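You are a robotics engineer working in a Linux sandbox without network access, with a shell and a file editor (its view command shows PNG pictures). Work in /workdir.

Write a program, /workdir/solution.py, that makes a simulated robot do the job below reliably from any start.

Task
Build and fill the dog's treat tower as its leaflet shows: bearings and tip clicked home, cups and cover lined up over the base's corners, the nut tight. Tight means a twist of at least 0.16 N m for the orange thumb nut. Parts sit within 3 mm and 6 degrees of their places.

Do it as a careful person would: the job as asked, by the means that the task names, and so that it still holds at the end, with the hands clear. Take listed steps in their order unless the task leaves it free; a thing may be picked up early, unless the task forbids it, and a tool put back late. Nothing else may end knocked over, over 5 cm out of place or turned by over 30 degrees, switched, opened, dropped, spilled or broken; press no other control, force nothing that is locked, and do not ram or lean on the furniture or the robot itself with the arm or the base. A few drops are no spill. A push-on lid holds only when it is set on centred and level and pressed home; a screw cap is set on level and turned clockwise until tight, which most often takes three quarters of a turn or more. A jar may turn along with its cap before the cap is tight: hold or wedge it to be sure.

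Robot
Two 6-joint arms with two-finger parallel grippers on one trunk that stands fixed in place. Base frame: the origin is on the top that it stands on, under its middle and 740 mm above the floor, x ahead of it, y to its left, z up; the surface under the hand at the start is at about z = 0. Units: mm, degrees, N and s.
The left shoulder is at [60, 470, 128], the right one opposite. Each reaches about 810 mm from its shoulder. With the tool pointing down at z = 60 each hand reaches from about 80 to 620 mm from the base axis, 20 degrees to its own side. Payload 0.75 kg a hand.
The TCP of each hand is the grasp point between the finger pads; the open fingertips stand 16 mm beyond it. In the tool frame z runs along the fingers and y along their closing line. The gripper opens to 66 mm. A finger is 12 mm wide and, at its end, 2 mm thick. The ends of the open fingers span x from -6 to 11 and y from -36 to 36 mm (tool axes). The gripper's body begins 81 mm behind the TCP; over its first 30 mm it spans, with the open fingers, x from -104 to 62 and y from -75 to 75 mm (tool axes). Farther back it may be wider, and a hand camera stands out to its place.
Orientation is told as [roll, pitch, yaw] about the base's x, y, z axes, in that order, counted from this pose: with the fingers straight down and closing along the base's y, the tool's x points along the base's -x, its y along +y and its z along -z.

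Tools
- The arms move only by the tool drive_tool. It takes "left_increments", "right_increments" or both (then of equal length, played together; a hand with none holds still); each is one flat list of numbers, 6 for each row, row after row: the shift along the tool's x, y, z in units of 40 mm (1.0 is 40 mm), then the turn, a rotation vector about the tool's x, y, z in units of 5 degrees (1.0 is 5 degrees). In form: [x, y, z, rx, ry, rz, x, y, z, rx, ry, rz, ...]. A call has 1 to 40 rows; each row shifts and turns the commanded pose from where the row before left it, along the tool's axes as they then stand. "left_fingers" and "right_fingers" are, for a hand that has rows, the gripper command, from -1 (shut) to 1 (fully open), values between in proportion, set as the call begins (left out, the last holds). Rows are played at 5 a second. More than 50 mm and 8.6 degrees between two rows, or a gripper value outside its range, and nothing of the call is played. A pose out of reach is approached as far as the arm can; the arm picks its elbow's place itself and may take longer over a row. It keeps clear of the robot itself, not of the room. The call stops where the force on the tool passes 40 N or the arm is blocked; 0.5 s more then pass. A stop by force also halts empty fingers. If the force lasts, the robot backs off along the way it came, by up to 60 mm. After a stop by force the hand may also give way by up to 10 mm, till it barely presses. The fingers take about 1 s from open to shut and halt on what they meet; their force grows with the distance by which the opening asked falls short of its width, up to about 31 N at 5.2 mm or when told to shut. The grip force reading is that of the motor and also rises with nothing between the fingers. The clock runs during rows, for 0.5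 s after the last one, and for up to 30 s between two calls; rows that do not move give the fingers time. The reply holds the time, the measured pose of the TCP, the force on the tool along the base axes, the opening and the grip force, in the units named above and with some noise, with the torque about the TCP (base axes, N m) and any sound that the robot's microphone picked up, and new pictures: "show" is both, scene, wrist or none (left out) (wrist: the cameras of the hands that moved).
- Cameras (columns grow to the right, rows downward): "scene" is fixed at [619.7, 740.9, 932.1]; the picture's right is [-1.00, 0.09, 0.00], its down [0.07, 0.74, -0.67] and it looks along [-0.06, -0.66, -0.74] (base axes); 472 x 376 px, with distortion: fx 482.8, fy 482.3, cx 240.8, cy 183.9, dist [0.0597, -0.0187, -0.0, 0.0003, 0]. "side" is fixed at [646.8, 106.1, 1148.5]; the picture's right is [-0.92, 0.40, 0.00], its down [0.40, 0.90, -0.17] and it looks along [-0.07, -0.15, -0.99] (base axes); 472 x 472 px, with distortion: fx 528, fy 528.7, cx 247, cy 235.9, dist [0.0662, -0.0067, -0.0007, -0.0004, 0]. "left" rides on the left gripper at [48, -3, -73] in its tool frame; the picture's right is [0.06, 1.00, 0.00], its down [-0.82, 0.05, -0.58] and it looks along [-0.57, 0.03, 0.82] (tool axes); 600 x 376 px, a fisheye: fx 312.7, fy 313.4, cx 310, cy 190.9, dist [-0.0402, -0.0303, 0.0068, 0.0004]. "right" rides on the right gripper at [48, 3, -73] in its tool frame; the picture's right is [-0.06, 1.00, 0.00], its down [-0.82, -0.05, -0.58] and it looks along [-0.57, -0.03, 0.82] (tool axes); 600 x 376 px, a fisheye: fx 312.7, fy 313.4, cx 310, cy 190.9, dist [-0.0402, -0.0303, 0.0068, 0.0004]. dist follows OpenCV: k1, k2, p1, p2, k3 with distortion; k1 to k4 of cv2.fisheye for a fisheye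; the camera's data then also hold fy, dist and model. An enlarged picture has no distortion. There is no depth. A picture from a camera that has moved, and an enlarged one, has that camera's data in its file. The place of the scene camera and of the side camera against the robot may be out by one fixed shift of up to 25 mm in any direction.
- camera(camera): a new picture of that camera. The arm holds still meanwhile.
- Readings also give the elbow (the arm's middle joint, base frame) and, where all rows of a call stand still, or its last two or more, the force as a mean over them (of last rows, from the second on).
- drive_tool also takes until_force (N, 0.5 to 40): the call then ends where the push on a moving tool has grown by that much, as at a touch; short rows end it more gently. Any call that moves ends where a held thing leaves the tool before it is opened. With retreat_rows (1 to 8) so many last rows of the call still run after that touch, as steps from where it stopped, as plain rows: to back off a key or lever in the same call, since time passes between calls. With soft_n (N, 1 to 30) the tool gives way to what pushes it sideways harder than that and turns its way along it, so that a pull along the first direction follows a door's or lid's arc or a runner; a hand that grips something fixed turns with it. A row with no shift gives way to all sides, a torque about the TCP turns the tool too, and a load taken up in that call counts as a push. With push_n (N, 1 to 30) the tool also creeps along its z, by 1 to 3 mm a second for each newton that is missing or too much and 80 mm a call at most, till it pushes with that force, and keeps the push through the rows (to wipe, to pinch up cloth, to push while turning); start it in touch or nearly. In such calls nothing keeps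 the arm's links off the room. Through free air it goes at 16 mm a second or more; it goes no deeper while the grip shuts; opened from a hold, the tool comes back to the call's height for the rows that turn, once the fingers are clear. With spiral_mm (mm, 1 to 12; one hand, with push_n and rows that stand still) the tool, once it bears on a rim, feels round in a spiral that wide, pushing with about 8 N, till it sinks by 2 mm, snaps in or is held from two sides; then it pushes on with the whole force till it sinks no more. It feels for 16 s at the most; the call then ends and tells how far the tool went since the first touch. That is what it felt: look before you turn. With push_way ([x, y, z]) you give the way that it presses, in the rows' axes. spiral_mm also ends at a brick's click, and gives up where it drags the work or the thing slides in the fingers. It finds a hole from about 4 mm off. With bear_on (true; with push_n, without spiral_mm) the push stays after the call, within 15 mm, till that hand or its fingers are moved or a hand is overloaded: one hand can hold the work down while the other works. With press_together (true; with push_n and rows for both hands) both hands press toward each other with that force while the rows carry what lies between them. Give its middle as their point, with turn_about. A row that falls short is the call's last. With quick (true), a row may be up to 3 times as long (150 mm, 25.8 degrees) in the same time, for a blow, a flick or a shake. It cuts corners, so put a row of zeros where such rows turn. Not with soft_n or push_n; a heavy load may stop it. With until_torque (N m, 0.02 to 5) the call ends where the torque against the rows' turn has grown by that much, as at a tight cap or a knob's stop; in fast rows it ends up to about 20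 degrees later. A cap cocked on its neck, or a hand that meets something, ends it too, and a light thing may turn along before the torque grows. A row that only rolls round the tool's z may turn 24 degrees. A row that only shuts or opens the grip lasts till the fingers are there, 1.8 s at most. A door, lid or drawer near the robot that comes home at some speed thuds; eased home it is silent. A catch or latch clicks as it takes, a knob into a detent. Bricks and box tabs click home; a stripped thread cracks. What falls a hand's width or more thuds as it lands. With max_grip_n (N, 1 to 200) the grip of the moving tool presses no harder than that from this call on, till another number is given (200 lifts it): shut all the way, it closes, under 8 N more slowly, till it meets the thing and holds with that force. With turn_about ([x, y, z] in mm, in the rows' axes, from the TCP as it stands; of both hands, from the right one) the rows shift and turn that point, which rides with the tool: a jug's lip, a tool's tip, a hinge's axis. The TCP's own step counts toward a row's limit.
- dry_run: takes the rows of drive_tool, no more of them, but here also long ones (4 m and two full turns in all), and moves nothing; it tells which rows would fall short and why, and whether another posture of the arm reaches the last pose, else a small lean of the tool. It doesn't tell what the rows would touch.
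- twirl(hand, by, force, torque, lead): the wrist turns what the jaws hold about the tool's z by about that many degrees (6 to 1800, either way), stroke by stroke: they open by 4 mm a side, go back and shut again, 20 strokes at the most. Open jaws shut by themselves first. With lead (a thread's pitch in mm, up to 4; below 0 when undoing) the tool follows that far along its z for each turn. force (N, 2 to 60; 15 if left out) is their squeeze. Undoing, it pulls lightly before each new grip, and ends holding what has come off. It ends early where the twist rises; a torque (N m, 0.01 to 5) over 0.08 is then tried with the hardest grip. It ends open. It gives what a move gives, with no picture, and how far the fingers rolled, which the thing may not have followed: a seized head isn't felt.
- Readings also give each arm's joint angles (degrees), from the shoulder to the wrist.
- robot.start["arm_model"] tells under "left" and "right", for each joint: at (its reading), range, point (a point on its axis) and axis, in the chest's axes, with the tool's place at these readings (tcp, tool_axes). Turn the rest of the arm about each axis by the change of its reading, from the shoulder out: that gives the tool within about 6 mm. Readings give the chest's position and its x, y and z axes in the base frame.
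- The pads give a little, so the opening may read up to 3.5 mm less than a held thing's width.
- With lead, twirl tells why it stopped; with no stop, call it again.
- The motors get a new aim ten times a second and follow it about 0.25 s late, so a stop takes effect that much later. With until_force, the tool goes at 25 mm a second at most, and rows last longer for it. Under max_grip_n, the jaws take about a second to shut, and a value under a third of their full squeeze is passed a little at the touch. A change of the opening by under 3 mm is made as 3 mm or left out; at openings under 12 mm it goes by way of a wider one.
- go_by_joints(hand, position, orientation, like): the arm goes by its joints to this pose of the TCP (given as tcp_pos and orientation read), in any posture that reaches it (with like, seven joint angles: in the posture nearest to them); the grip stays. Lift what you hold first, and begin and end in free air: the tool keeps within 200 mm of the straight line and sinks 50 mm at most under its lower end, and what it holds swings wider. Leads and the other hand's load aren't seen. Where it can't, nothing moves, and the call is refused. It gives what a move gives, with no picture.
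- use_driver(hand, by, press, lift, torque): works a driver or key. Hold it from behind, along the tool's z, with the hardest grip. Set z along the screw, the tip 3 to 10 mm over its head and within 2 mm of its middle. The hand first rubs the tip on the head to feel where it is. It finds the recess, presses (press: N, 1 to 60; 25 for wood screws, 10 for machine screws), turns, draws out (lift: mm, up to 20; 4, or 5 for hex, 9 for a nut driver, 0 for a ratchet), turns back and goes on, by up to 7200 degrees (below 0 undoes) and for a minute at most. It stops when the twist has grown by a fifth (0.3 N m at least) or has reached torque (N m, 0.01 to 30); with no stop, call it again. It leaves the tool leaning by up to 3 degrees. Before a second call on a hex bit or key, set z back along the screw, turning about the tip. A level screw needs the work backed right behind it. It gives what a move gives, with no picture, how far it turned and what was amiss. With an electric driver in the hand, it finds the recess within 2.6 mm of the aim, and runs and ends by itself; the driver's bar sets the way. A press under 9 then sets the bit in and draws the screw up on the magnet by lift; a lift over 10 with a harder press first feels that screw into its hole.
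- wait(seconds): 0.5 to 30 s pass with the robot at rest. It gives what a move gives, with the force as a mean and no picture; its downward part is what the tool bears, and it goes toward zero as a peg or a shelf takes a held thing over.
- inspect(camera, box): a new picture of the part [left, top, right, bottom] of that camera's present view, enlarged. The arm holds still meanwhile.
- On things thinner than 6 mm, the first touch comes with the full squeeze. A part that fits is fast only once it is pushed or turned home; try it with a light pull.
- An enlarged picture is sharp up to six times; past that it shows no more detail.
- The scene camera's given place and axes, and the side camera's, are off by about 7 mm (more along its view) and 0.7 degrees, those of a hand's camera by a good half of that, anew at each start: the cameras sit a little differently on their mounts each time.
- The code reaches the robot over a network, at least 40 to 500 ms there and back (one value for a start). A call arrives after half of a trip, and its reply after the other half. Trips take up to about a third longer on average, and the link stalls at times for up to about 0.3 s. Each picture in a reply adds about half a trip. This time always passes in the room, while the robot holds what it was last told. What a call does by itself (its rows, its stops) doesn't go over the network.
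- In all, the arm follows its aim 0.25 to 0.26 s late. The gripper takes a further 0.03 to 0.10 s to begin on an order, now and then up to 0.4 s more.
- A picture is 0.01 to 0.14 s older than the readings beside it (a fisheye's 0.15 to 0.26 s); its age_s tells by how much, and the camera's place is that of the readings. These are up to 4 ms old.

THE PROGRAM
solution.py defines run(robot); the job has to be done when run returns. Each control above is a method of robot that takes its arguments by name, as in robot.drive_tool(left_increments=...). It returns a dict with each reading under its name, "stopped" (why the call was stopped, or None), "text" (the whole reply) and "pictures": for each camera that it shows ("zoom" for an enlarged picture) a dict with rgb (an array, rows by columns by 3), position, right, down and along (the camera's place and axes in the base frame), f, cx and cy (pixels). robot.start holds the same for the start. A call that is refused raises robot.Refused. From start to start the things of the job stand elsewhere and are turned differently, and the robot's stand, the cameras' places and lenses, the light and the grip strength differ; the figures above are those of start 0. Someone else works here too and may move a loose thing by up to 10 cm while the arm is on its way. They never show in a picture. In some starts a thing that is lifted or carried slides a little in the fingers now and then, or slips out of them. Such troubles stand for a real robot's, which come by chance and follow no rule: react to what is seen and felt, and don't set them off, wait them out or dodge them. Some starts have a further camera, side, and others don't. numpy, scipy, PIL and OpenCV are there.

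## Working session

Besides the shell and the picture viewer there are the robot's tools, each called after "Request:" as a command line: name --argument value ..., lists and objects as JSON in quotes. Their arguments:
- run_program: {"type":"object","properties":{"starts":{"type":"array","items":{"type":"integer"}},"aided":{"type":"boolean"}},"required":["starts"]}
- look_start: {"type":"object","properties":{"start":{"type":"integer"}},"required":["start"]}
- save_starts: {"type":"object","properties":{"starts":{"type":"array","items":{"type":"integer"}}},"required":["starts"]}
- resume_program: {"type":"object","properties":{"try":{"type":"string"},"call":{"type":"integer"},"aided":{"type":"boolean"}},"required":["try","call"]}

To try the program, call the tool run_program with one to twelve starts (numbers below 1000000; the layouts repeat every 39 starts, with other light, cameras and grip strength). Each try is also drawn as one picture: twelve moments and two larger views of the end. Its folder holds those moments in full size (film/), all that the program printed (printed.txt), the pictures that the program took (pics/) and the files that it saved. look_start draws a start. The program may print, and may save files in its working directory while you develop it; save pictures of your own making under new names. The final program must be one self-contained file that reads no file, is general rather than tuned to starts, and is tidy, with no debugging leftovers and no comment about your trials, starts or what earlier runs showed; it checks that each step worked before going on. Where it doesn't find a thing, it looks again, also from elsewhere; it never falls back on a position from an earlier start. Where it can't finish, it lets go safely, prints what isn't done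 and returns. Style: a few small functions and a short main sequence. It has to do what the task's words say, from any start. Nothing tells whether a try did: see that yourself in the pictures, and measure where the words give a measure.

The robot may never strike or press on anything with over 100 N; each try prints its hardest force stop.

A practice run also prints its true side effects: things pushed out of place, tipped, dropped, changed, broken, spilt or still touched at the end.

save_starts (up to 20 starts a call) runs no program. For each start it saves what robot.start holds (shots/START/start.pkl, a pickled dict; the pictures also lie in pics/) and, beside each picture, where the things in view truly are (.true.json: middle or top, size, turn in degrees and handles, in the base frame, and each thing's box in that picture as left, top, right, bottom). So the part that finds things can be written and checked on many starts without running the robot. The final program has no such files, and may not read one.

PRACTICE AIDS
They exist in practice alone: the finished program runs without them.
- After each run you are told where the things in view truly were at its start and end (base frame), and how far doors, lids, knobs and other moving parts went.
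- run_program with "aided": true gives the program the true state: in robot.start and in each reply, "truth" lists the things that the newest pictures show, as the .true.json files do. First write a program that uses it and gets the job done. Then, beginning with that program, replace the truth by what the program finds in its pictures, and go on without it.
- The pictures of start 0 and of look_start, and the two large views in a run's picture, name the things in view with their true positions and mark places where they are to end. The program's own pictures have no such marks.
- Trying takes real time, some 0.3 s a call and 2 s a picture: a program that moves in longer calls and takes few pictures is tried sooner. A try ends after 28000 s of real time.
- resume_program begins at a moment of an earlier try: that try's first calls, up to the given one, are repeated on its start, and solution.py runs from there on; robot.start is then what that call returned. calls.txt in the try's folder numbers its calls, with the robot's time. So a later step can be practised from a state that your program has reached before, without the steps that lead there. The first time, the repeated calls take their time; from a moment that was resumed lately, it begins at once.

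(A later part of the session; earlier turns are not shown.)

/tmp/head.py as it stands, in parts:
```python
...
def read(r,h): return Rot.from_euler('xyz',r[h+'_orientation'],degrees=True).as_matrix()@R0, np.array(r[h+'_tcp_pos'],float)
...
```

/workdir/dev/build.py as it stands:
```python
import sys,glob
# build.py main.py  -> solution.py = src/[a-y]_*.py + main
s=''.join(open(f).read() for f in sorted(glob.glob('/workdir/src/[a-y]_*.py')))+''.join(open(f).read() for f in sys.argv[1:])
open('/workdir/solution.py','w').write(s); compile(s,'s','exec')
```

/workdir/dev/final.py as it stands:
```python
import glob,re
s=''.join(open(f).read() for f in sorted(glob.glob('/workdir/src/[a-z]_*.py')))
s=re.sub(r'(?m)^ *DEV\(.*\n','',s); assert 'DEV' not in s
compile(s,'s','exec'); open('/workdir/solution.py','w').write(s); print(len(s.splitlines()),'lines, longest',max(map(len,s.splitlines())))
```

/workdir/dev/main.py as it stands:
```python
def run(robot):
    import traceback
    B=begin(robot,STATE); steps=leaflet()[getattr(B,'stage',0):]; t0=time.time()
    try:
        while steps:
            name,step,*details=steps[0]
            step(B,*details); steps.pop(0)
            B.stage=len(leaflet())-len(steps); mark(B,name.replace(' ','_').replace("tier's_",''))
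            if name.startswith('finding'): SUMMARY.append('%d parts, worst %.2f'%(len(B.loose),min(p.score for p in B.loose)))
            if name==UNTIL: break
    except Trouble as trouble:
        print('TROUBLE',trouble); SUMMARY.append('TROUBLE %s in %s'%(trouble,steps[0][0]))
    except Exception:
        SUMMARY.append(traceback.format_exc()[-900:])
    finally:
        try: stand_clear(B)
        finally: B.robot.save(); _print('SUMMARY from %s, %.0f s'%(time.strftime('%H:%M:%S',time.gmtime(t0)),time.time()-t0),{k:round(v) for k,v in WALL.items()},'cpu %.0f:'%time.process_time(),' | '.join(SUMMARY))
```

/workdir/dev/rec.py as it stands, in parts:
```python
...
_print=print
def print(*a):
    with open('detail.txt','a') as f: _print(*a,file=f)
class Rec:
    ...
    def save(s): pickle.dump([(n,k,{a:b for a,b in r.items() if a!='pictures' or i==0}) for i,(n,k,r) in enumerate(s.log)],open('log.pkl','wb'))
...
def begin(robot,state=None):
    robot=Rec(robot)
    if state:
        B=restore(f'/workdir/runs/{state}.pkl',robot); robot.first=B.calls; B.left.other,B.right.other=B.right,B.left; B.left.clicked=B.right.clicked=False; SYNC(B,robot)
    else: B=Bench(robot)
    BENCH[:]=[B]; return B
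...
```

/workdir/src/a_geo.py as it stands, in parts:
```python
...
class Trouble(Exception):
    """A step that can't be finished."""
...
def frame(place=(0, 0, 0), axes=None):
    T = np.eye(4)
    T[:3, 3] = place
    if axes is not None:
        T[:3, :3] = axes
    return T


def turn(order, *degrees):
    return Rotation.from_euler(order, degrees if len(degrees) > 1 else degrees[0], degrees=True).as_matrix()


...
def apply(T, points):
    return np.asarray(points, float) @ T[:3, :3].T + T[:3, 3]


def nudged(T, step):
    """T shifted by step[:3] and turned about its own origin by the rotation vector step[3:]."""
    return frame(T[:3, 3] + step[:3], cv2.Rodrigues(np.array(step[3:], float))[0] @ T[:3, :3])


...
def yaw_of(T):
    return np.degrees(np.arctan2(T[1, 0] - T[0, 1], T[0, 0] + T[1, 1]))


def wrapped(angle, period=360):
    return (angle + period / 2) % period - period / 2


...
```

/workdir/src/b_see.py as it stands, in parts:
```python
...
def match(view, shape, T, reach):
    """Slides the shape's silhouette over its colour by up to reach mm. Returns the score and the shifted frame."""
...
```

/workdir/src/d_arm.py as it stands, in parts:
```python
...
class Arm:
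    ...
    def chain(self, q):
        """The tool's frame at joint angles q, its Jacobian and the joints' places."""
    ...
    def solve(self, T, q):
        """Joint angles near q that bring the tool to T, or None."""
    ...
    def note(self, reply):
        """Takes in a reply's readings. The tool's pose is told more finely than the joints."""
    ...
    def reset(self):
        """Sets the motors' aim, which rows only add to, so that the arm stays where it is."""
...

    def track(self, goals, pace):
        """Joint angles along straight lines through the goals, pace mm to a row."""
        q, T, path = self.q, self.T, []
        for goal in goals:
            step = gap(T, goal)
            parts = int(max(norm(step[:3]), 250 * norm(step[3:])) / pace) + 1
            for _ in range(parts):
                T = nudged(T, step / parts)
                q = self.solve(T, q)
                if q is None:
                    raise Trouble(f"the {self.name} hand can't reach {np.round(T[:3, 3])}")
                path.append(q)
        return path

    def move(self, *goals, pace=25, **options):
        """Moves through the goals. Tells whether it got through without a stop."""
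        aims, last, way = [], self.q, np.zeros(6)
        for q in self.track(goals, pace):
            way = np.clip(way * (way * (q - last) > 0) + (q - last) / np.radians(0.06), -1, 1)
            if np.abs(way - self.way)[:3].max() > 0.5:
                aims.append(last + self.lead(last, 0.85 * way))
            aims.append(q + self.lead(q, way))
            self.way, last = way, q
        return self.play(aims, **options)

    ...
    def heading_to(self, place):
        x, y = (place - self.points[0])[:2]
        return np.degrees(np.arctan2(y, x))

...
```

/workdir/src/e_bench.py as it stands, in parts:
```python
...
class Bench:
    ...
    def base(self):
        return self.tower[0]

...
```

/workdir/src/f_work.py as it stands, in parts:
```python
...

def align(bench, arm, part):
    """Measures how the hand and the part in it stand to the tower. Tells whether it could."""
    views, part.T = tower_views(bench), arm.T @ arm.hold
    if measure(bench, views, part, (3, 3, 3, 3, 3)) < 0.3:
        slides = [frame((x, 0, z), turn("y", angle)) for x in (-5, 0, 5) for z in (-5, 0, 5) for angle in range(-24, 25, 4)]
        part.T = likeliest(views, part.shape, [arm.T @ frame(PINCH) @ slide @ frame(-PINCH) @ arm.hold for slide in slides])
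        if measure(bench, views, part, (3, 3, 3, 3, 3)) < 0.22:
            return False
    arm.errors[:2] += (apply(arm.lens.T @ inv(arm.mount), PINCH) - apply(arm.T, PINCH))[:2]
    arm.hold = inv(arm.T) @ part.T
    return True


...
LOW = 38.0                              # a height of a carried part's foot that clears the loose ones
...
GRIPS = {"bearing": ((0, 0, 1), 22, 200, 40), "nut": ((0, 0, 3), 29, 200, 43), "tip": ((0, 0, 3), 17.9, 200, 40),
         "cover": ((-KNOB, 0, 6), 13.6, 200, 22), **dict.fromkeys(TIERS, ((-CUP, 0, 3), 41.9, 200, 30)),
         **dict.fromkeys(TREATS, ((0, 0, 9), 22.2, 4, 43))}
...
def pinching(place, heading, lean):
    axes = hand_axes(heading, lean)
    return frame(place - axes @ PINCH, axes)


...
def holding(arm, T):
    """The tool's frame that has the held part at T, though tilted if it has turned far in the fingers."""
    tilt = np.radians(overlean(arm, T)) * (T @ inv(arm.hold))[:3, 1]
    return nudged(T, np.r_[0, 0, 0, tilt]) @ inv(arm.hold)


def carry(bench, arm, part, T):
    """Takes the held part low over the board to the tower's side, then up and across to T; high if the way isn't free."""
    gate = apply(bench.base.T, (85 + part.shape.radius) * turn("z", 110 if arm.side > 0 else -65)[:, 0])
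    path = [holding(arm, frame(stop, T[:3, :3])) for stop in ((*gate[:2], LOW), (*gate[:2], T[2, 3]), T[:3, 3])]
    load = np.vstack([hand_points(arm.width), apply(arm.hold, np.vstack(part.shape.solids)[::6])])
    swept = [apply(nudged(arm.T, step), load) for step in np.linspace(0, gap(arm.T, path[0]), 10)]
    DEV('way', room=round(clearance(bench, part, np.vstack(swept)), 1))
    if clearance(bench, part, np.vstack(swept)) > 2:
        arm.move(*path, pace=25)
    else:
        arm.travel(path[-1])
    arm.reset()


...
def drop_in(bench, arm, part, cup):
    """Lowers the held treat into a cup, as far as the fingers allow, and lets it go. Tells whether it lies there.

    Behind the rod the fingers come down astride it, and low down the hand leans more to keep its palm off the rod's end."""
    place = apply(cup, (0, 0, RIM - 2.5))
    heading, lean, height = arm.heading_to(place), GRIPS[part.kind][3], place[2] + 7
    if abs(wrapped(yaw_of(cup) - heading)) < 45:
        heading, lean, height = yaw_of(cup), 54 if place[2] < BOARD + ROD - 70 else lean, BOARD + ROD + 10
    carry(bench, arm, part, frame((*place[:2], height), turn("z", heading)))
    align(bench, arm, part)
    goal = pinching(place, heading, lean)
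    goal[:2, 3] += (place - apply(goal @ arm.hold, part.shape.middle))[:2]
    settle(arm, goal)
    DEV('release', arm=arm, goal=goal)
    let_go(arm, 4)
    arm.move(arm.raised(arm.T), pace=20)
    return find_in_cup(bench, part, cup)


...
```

```bash
cd /workdir; python3 - <<'E'
p='src/d_arm.py'; s=open(p).read()
old=s[s.index('    def track(self'):s.index('    def move(self')]
new='''    def track(self, goals, pace):
        """Joint angles along straight lines through the goals: pace mm to a row, less where the elbow would have to rush."""
        q, T, path = self.q, self.T, []
        for goal in goals:
            parts = 2
            while parts > 1:
                step = gap(T, goal)
                elbow = np.linalg.solve(self.chain(q)[1], step)[2]
                parts = int(max(norm(step[:3]), 250 * norm(step[3:]), 200 * abs(elbow)) / pace) + 1
                T = nudged(T, step / parts)
                q = self.solve(T, q)
                if q is None:
                    raise Trouble(f"the {self.name} hand can't reach {np.round(T[:3, 3])}")
                path.append(q)
        return path

'''
s=s.replace(old,new); open(p,'w').write(s)
p='src/f_work.py'; s=open(p).read()
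s=s.replace('''    path = [holding(arm, frame(stop, T[:3, :3])) for stop in ((*gate[:2], LOW), (*gate[:2], T[2, 3]), T[:3, 3])]
''','''    path = [holding(arm, frame((*gate[:2], z), turn("z", yaw_of(T)))) for z in (LOW, T[2, 3])] + [holding(arm, T)]
''')
old=s[s.index('    Behind the rod the fingers'):s.index('    align(bench, arm, part)\n    goal = pinching(place, heading, lean)')]
new='''    Behind the rod the fingers come down astride it, and the hand leans more to spare its reach and to clear the rod's end."""
    place = apply(cup, (0, 0, RIM - 2.5))
    heading, lean, height, tilt = arm.heading_to(place), GRIPS[part.kind][3], place[2] + 7, 0
    if abs(wrapped(yaw_of(cup) - heading)) < 45:
        heading, lean, height, tilt = yaw_of(cup), 54 if place[2] < BOARD + ROD - 70 else lean, BOARD + ROD + 14, 8
    carry(bench, arm, part, frame((*place[:2], height), turn("ZY", heading, -tilt)))
'''
s=s.replace(old,new); open(p,'w').write(s)
E
sed -n 40,80p dev/lib.py; cat dev/t_cup.py; ls runs/050_start3008/*cup*.jpg; grep -n " cup " runs/050_start3008/detail.txt | cut -c1-100
```

```text
        s.i+=1
        while s.log[s.i][0] not in ('camera','inspect'): s.last=s.log[s.i][2]; s.i+=1
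        name='zoom' if s.log[s.i][0]=='inspect' else s.log[s.i][1]['camera']
        return {'text':'','pictures':{name:load(s.files[s.i])}}
    inspect=camera
def replay(run,state,first=0):
    """the bench at a checkpoint of a run, with the run's replies played back"""
    R=Replay(run); B=begin(R,f'{run}/state_{state}' if '/' not in state else state); R.i=B.calls-first; return B
exec(open('/workdir/dev/rec.py').read())
os.makedirs('/tmp/w',exist_ok=True); os.chdir('/tmp/w'); print=_print
def aims_of(run,name,s=4):
    """replays the commanded pose of one arm: yields (i,call,kwargs,reply,aim,q)"""
    A=Arm(Rb(s),name); T=None
    for i,(n,k,r) in enumerate(pickle.load(open(f'/workdir/runs/{run}/log.pkl','rb'))):
        if n=='go_by_joints' and k['hand']==name: T=frame(k['position'],turn('xyz',*k['orientation'])@FINGERS_DOWN)
        elif n=='drive_tool' and name+'_increments' in k and T is not None:
            for row in np.reshape(k[name+'_increments'],(-1,6)): T=T@frame(row[:3]*40,cv2.Rodrigues(np.radians(row[3:]*5))[0])
        else: continue
        A.note(r); yield i,n,k,r,A.solve(T,A.q,lambda q:A.chain(q)[0]),A.q,A
        if r['stopped']: T=None
exec(open('/workdir/dev/lib.py').read())
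TOPS={c:Shape(c,[drum(11.1,10,13,0.8)],hidden=lambda p:p[:,2]<11.5) for c in TREATS}
S={}
def DEV(tag,**k):
    if tag=='release':
        a=k['arm']; S['off']=apply(a.T,PINCH)-apply(k['goal'],PINCH); S['T']=a.T@a.hold; S['w']=a.width
    if tag=='cup':
        p=k['part']; cup=p.T; B=S['B']; tier=[t for t in B.tower if t.kind in TIERS][-1]
        t=Part(tier.kind,tier.T); t.doubt=(0,0,0,0,0,3)
        q=Part(p.kind,cup); q.doubt=(4,4,0.5,0,0,0)
        for v in k['views']: v.pose.doubt=(1,1,1,.1,.1,.1)
        sc=fit([(v,TOPS[p.kind],q) for v in k['views']]+[(v,t.shape,t) for v in k['views']],(6,5,4,3,2,1.5,1,0.7))
        now=t.T@inv(tier.T)@cup
        held=apply(S['T'],(0,0,6.5))-cup[:3,3]
        print(run[9:],p.kind[:3],'%4.0f'%wrapped(yaw_of(cup)),'off',S['off'].round(1),'held',held.round(1),'tilt',(S['T'][:2,2]*57).round(0),'after',(q.T-cup)[:2,3].round(1),'moved',((q.T-cup)[:2,3]-held[:2]).round(1),'tier turned %.1f'%(yaw_of(t.T)-yaw_of(tier.T)),np.round(sc,1))
        if run==sys.argv[1]: IM.extend(overlay(v,[(TOPS[p.kind],q.T),(t.shape,t.T)]) for v in k['views'])
IM=[]
for run in sys.argv[1:]:
    for tier,treat in zip(TIERS,TREATS):
        B=S['B']=replay(run,tier+'_bearing'); T=[p for p in B.tower if p.kind in TIERS][-1]
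        for c in (-60,60,180): fill_cup(B,treat,T,c)
sheet(IM[:12],6,'/tmp/a_%s.png'%sys.argv[1],0.45)
runs/050_start3008/d012_cup.jpg
runs/050_start3008/d015_cup.jpg
runs/050_start3008/d018_cup.jpg
runs/050_start3008/d031_cup.jpg
runs/050_start3008/d034_cup.jpg
runs/050_start3008/d037_cup.jpg
runs/050_start3008/d050_cup.jpg
runs/050_start3008/d053_cup.jpg
runs/050_start3008/d056_cup.jpg
68:d012 cup liver [0.   0.92] lies [ 2. -5.] tier turned -0.8
83:d015 cup liver [0.   0.65] lies [-1.2 -1.4] tier turned 0.0
98:d018 cup liver [0. 1.] lies [-1.1  0.1] tier turned 0.7
159:d031 cup spinach [0. 1.] lies [ 0.6 -0.8] tier turned -0.9
170:d034 cup spinach [0.   0.65] lies [-0.1 -0.5] tier turned 0.1
185:d037 cup spinach [0. 1.] lies [ 0.  -0.2] tier turned 0.8
246:d050 cup oat [0.31 0.45] lies [0.8 1.9] tier turned -0.2
261:d053 cup oat [0.   0.66] lies [0.4 0.7] tier turned -0.0
279:d056 cup oat [0. 1.] lies [ 0.5 -0.4] tier turned 0.4
```

```bash
cd /workdir; cat > /tmp/n3.py <<'E'
import re,glob,numpy as np
C={'far':(529,-51.6),'left':(529,31.6),'near':(457,-10)}
for d in sorted(glob.glob('/workdir/runs/050_*'))+sorted(glob.glob('/workdir/runs/046_*')):
    try: lines=[l for l in open(d+'/detail.txt') if l.startswith('TRUTH')]
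    except: continue
    last={}
    for l in lines:
        for n,x,y,z in re.findall(r'(liv|spi|oat)\((-?\d+),(-?\d+),(\d+)\|',l):
            for c,p in C.items():
                if np.hypot(int(x)-p[0],int(y)-p[1])<10: last[c,n]=(int(x)-p[0],round(int(y)-p[1]))
    print(d[-13:],' | '.join(c+' '+' '.join('%+d,%+d'%last.get((c,n),(9,9)) for n in ('liv','spi','oat')) for c in C))
E
python3 /tmp/n3.py; for r in 3012 3014 3016; do grep -E "^(TRUTH|settle|release|d0[0-9]+ (cup|align (liver|oat)))" runs/050_start$r/detail.txt | sed -E 's/cup\([^)]*\) ?//g' | awk '/align liver/ && !s {s=1} s {print} /cup liver/ {exit}' | cut -c1-150; done
```

```text
050_start3002 far -2,+4 -1,+2 +0,+1 | left -1,+0 -1,+1 -1,+1 | near +0,+1 -2,+3 -1,+2
050_start3005 far +2,+0 -1,+0 -2,+0 | left +0,+0 -1,+0 +0,+1 | near +0,+2 +0,+1 +0,+2
050_start3008 far +1,-3 -1,+1 +7,+6 | left -2,+0 -2,+1 -7,+2 | near -2,+1 +0,+1 +3,-4
050_start3009 far +3,-3 +0,-5 -1,-4 | left +1,-2 +3,-3 +4,-7 | near +0,-2 +1,+2 +2,+3
050_start3012 far -2,+1 -1,+1 -1,+1 | left -2,+1 -1,+1 -1,+2 | near -1,+1 -1,+3 +0,+3
050_start3013 far -2,-2 -1,-1 +4,+1 | left +0,-2 +0,-2 +1,-1 | near -1,+1 -1,+2 +1,+1
050_start3014 far +1,+3 -2,+3 +1,+1 | left -1,+1 +0,+1 +0,+2 | near +0,+2 +0,+1 +0,+2
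050_start3015 far +0,+1 -2,-1 -2,-1 | left +5,+0 +0,-2 +1,-1 | near +5,+1 -1,+4 +0,+1
050_start3016 far -2,+0 -2,-1 -1,+1 | left -1,-1 +0,-1 -2,-1 | near -1,+1 -2,+3 -1,+3
050_start3017 far -3,+0 -4,+0 -2,+2 | left -2,-1 -1,-1 -3,+0 | near -1,+2 -2,+3 -1,+3
046_start2017 far +0,+0 -1,+0 -2,-2 | left +1,-1 +0,+0 -1,+1 | near +0,+2 -1,+1 +0,+1
046_start2019 far +1,+1 +1,+0 +0,-1 | left +0,-1 -1,+0 -1,+0 | near +2,+1 +1,+0 +1,+0
046_start2101 far +0,+0 -1,+1 +0,-3 | left +0,+0 +1,+0 +0,+0 | near +0,+2 +1,+2 +0,+1
046_start2102 far +0,+2 +1,+1 +0,+2 | left +0,+0 -1,+1 +0,+1 | near +0,+2 +0,+0 -1,+1
046_start2103 far +9,+9 +9,+9 +9,+9 | left +9,+9 +9,+9 +9,+9 | near +9,+9 +9,+9 +9,+9
046_start2104 far -2,+4 +2,+2 -1,+0 | left +1,+0 +0,+1 +0,+0 | near +0,+1 +0,+1 +0,+2
046_start2105 far +2,-1 -1,+1 +1,+1 | left +0,+0 +0,+0 +0,+1 | near +0,+1 -1,+1 +0,+1
046_start2106 far -2,+0 -2,+0 -2,-1 | left -1,-1 -1,-1 -1,+0 | near -1,+2 -1,+1 -1,+1
d011 align liver [0.79 0.43] [ 1.13  1.54 -0.63  1.94  2.13 -0.  ] at [ 26.39 -40.75 116.59] cams [ 1.8  0.6 -1.2] [-0.   0.5 -1.5]
TRUTH 160 liv(529,-52,34|54/11)
settle off [ 0.31 -0.29 -0.88] w 21.2 F [0.7 0.  1.5] 
release drop 2.5 tilt [-4.  7.]
TRUTH 161 liv(527,-52,32|54)
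d012 cup liver [0. 1.] lies [-1.1 -1.6] tier turned -0.8
d011 align liver [0.72 0.45] [ 0.14  0.26  1.29  2.1  -0.   -0.  ] at [ 23.76 -41.31 121.13] cams [-0.1  0.2  0.2] [ 0.4  0.3 -0.9]
TRUTH 159 liv(528,-53,34|55/11)
settle off [-0.82 -1.   -1.96] w 21.4 F [-0.2  0.4  0.9] 
TRUTH 160 liv(529,-52,35|55/11)
settle off [ 0.26 -0.01 -0.64] w 21.4 F [ 0.6 -0.4  1.3] 
release drop 4.6 tilt [-5.  7.]
TRUTH 161 liv(530,-51,32|57)
d012 cup liver [0. 1.] lies [1.2 0.1] tier turned -0.9
d011 align liver [0.77 0.45] [ 0.45 -0.94  0.76  1.13  0.33  0.  ] at [ 25.21 -41.57 120.71] cams [-0.4  0.2 -0.1] [ 1.1 -0.1 -1. ]
TRUTH 161 liv(528,-52,35|57/11)
settle off [ 0.16 -0.35 -0.72] w 21.2 F [0.6 0.  1.5] 
release drop 4.7 tilt [-5.  8.]
TRUTH 162 liv(528,-52,32|57)
d012 cup liver [0. 1.] lies [ 0.2 -1.3] tier turned -0.8
```

```bash
cd /workdir; cat > /tmp/n4.py <<'E'
import re,glob,numpy as np
np.set_printoptions(precision=1,suppress=True,linewidth=200)
C=[(529,-51.6),(529,31.6),(457,-10)]; R={}
for d in sorted(glob.glob('/workdir/runs/050_*'))+sorted(glob.glob('/workdir/runs/046_*')):
    try: lines=open(d+'/detail.txt').read().splitlines()
    except: continue
    k=0; truth=''; 
    for l in lines:
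        if l.startswith('TRUTH'): truth=l
        if l.startswith('release'): held=truth
        m=re.match(r'd\d+ cup (\w+) .*lies \[(.*)\] tier turned (.*)',l)
        if m and k<9:
            def pos(t):
                c=[(int(x)-C[k%3][0],int(y)-C[k%3][1]) for n,x,y in re.findall(r'(liv|spi|oat)\((-?\d+),(-?\d+),',t) if n==m[1][:3]]
                return min(c,key=lambda p:np.hypot(*p)) if c else (99,99)
            row=[*pos(held),*pos(truth),*map(float,m[2].split()),float(m[3])]
            if max(map(abs,row))<12: R.setdefault(k%3,[]).append(row)
            k+=1
for k,v in R.items(): print(k,len(v),'held, after, seen, turned: mean',np.mean(v,0),'sd',np.std(v,0))
E
python3 /tmp/n4.py
```

```text
0 49 held, after, seen, turned: mean [-0.9 -0.3 -0.7 -0.7  0.2 -1.3 -0.7] sd [1.  0.9 1.4 1.4 1.  1.4 0.5]
1 51 held, after, seen, turned: mean [-0.9  0.2 -1.2  0.3 -0.5 -0.5  0.4] sd [0.8 0.7 0.9 0.8 0.4 0.7 0.6]
2 51 held, after, seen, turned: mean [-1.   0.7 -1.   0.7 -0.3 -0.2  0.5] sd [0.7 1.  0.7 1.  0.5 0.4 0.2]
```

```bash
cd /workdir; python3 - <<'E'
import cv2,numpy as np
ims=[cv2.imread('runs/050_start3008/d%03d_cup.jpg'%n) for n in (50,53,12)]
ims=[cv2.resize(i,None,fx=260/i.shape[0],fy=260/i.shape[0]) for i in ims]
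W=max(i.shape[1] for i in ims)
cv2.imwrite('/tmp/a.png',np.vstack([cv2.copyMakeBorder(i,0,0,0,W-i.shape[1],0) for i in ims]))
E
```

```text
(no output)
```

View /tmp/a.png

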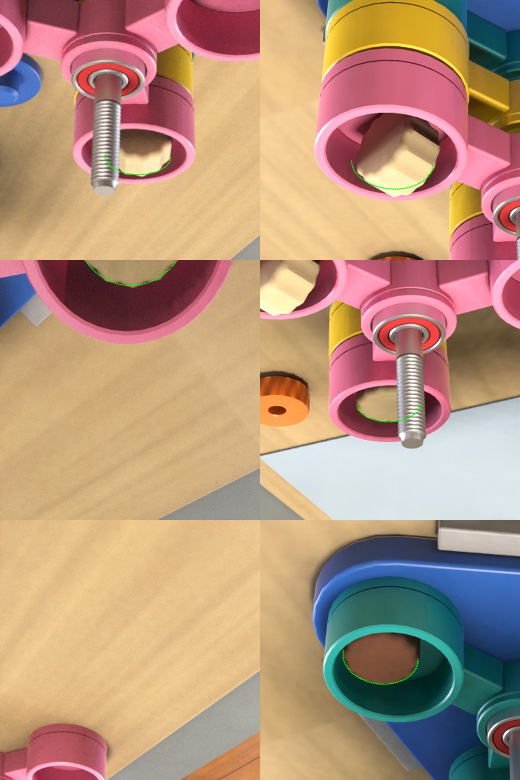

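```bash
cd /workdir; cat > /tmp/xb.py <<'E'
def run(robot):
    B=begin(robot,"050_start3008/state_pink_bearing"); B.robot.first=490
    for a in B.arms: a.note(robot.start)
    a=B.left; a.reset(); B.right.reset()
    a.hold,a.span=inv(pinching((0,0,9),0,43)),a.width
    part=min((p for p in B.loose if p.kind=='oat'),key=lambda p:norm(p.middle-B.base.middle))
    tier=[t for t in B.tower if t.kind in TIERS][-1]
    try: _print(drop_in(B,a,part,tier.T@frame(axes=turn('z',-60))@frame((CUP,0,0))))
    finally: B.robot.save()
E
python3 dev/build.py dev/rec.py /tmp/xb.py
```

```text
(no output)
```

Request:
resume_program --try "050_start3008" --call 490 --aided true

```text
start 3008: the program ran to its end; ended at 723 s after 16 calls; force stops 0; side effects: none; picture: runs/055_start3008/film.png
truly, at the start (base frame, mm): cup tier middle [601.0, -170.0, 19.0], turned 90.0 degrees; liver treat middle [625.0, 195.0, 17.0], turned 90.0 degrees; liver treat middle [570.0, 255.0, 17.0], turned 140.0 degrees; liver treat middle [515.0, 315.0, 17.0], turned -170.0 degrees; cup tier middle [455.0, -315.0, 19.0], turned 90.0 degrees; spinach treat middle [570.0, 195.0, 17.0], turned 115.0 degrees; spinach treat middle [515.0, 255.0, 17.0], turned 165.0 degrees; spinach treat middle [625.0, 315.0, 17.0], turned -145.0 degrees; cup tier middle [601.0, -315.0, 19.0], turned 90.0 degrees; oat treat middle [515.0, 195.0, 17.0], turned 140.0 degrees; oat treat middle [625.0, 255.0, 17.0], turned -170.0 degrees; oat treat middle [570.0, 315.0, 17.0], turned -120.0 degrees; treat tower cover middle [455.0, -170.0, 17.0], turned 90.0 degrees; skate bearing middle [430.0, 180.0, 19.0], turned 90.0 degrees; skate bearing middle [430.0, 240.0, 19.0], turned 90.0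 degrees; skate bearing middle [430.0, 300.0, 19.0], turned 90.0 degrees
truly, at the end (base frame, mm): cup tier middle [492.0, -9.0, 31.0], turned 90.0 degrees; cup tier middle [492.0, -9.0, 52.0], turned 90.0 degrees; cup tier middle [492.0, -9.0, 73.0], turned 90.0 degrees; oat treat middle [528.0, -51.0, 73.0], turned 133.0 degrees; oat treat middle [625.0, 255.0, 17.0], turned -170.0 degrees; oat treat middle [570.0, 315.0, 17.0], turned -120.0 degrees; treat tower cover middle [455.0, -170.0, 17.0], turned 90.0 degrees; skate bearing middle [504.0, -9.0, 39.0], turned 121.0 degrees; skate bearing middle [504.0, -9.0, 60.0], turned 111.0 degrees; skate bearing middle [504.0, -9.0, 81.0], turned 98.0 degrees; orange thumb nut middle [615.0, 105.0, 16.0], turned 90.0 degrees; post tip middle [550.0, 105.0, 19.0], turned 90.0 degrees; treat tower base middle [492.0, -9.0, 65.0], turned 90.0 degrees; long plywood board middle [525.0, -10.0, 10.0], turned 90.0 degrees; treat tower leaflet middle [217.0, -97.0, 133.0], turned 98.0 degrees
True
```

```bash
cd /workdir; grep -E "^(yaws|twist h 86\.[0-4]|the nut|missed|BIND|STOP|TROUBLE|call)" runs/050_start3009/detail.txt | tail -62 | sed -E "s/np.float64//; s/'yaws': array//" | cut -c1-90 | grep -v "twist h .* 0\.[01]" | tail -40; echo; for r in 3002 3005 3012 3013 3014 3015 3016 3017; do echo $r $(grep -c "^yaws" runs/050_start$r/detail.txt) $(grep "^yaws" runs/050_start$r/detail.txt | tail -1 | cut -c21-60); done
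```

```text
yaws {([-0.21]), 'h': (11.5)}
yaws {([-0.28]), 'h': (11.5)}
yaws {([-0.31, -0.26]), 'h': (32.5)}
yaws {([-0.27, -0.47]), 'h': (32.6)}
yaws {([-0.24, -0.6 , -0.  ]), 'h': (54.2)}
yaws {([-0.14, -0.49,  0.33]), 'h': (53.9)}
yaws {([-0.16, -0.57,  0.2 ,  0.31]), 'h': (75.4)}
twist h 86.4 -48 -0.06 w 27.2
twist h 86.2 -38 0.24 w 28.8
yaws {([-0.26,  1.41, 58.96, 40.58]), 'h': (75.3)}
yaws {([ 0.49,  2.13, 59.73, 41.36]), 'h': (75.0)}
yaws {([ 0.5 ,  2.13, 60.22, 58.02]), 'h': (75.1)}
yaws {([ 0.54,  2.08, 13.53, 12.18]), 'h': (75.2)}
yaws {([ 0.37,  1.87, -0.11, -1.36]), 'h': (75.0)}
twist h 86.4 2 0.24 w 28.4
twist h 86.4 -8 0.27 w 28.8
twist h 86.4 -18 0.20 w 28.8
twist h 86.4 -38 0.23 w 27.2
twist h 86.4 -48 0.38 w 28.4
yaws {([-0.96,  0.52, 10.94, 35.59]), 'h': (75.2)}
yaws {([ 0.91,  2.44, 12.8 , 37.5 ]), 'h': (75.3)}
yaws {([ 0.84,  2.42, 12.67, 10.  ]), 'h': (75.1)}
yaws {([ 0.72,  2.28, -0.79, -2.84]), 'h': (74.9)}
yaws {([-0.39, -1.3 , -3.09, -5.02]), 'h': (75.4)}
yaws {([-0.1 , -1.12, -5.56, -7.16]), 'h': (75.3)}
yaws {([-0.05, -0.96, -4.8 , -6.03]), 'h': (75.2)}
yaws {([ 0.05, -0.77, -4.51, -5.38]), 'h': (75.1)}
yaws {([-0.25, -0.97, -5.75, -6.23]), 'h': (75.4)}
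yaws {([-0.1 , -5.19, -5.32, -4.82]), 'h': (75.5)}
yaws {([-0.19, -4.77, -3.94, -3.8 ]), 'h': (75.4)}
yaws {([ 0.09, -4.83, -3.66, -3.59]), 'h': (75.3)}
yaws {([-0.17, -3.1 , -1.75, -1.68]), 'h': (75.3)}
TROUBLE the cups can't be lined up

3002 9 [-0.05, -0.57, -0.68, -0.44]), 'h': np.f
3005 9 [-0.53, -0.56, -0.86, -0.38]), 'h': np.f
3012 9 [-0.15, -1.56, -1.12, 0.19]), 'h': np.f
3013 9 [-1.67, -0.54, -1.17, -0.57]), 'h': np.f
3014 9 [ 0.13, -0.3 , -0.06, 0.5 ]), 'h': np.f
3015 11 [-1.53, -1.75, -1.73, -0.49]), 'h': np.f
3016 9 [-0.98, -1.72, 0.04, -1.61]), 'h': np.f
3017 10 [-1.49, -1.4 , -1.53, 0.54]), 'h': np.f
```

```bash
cd /workdir; sed -i 's/raise Trouble("the cups can.t be lined up")/raise Trouble("the layers don'"'"'t lie right down and in line")/' src/f_work.py; python3 dev/final.py; cp -r src bak/src_13; cp solution.py bak/solution_056.py; python3 -m pyflakes solution.py 2>/dev/null; grep -n "STROKE\|in line\"" solution.py
```

```text
1343 lines, longest 130
1131:    raise Trouble("the layers don't lie right down and in line")
```

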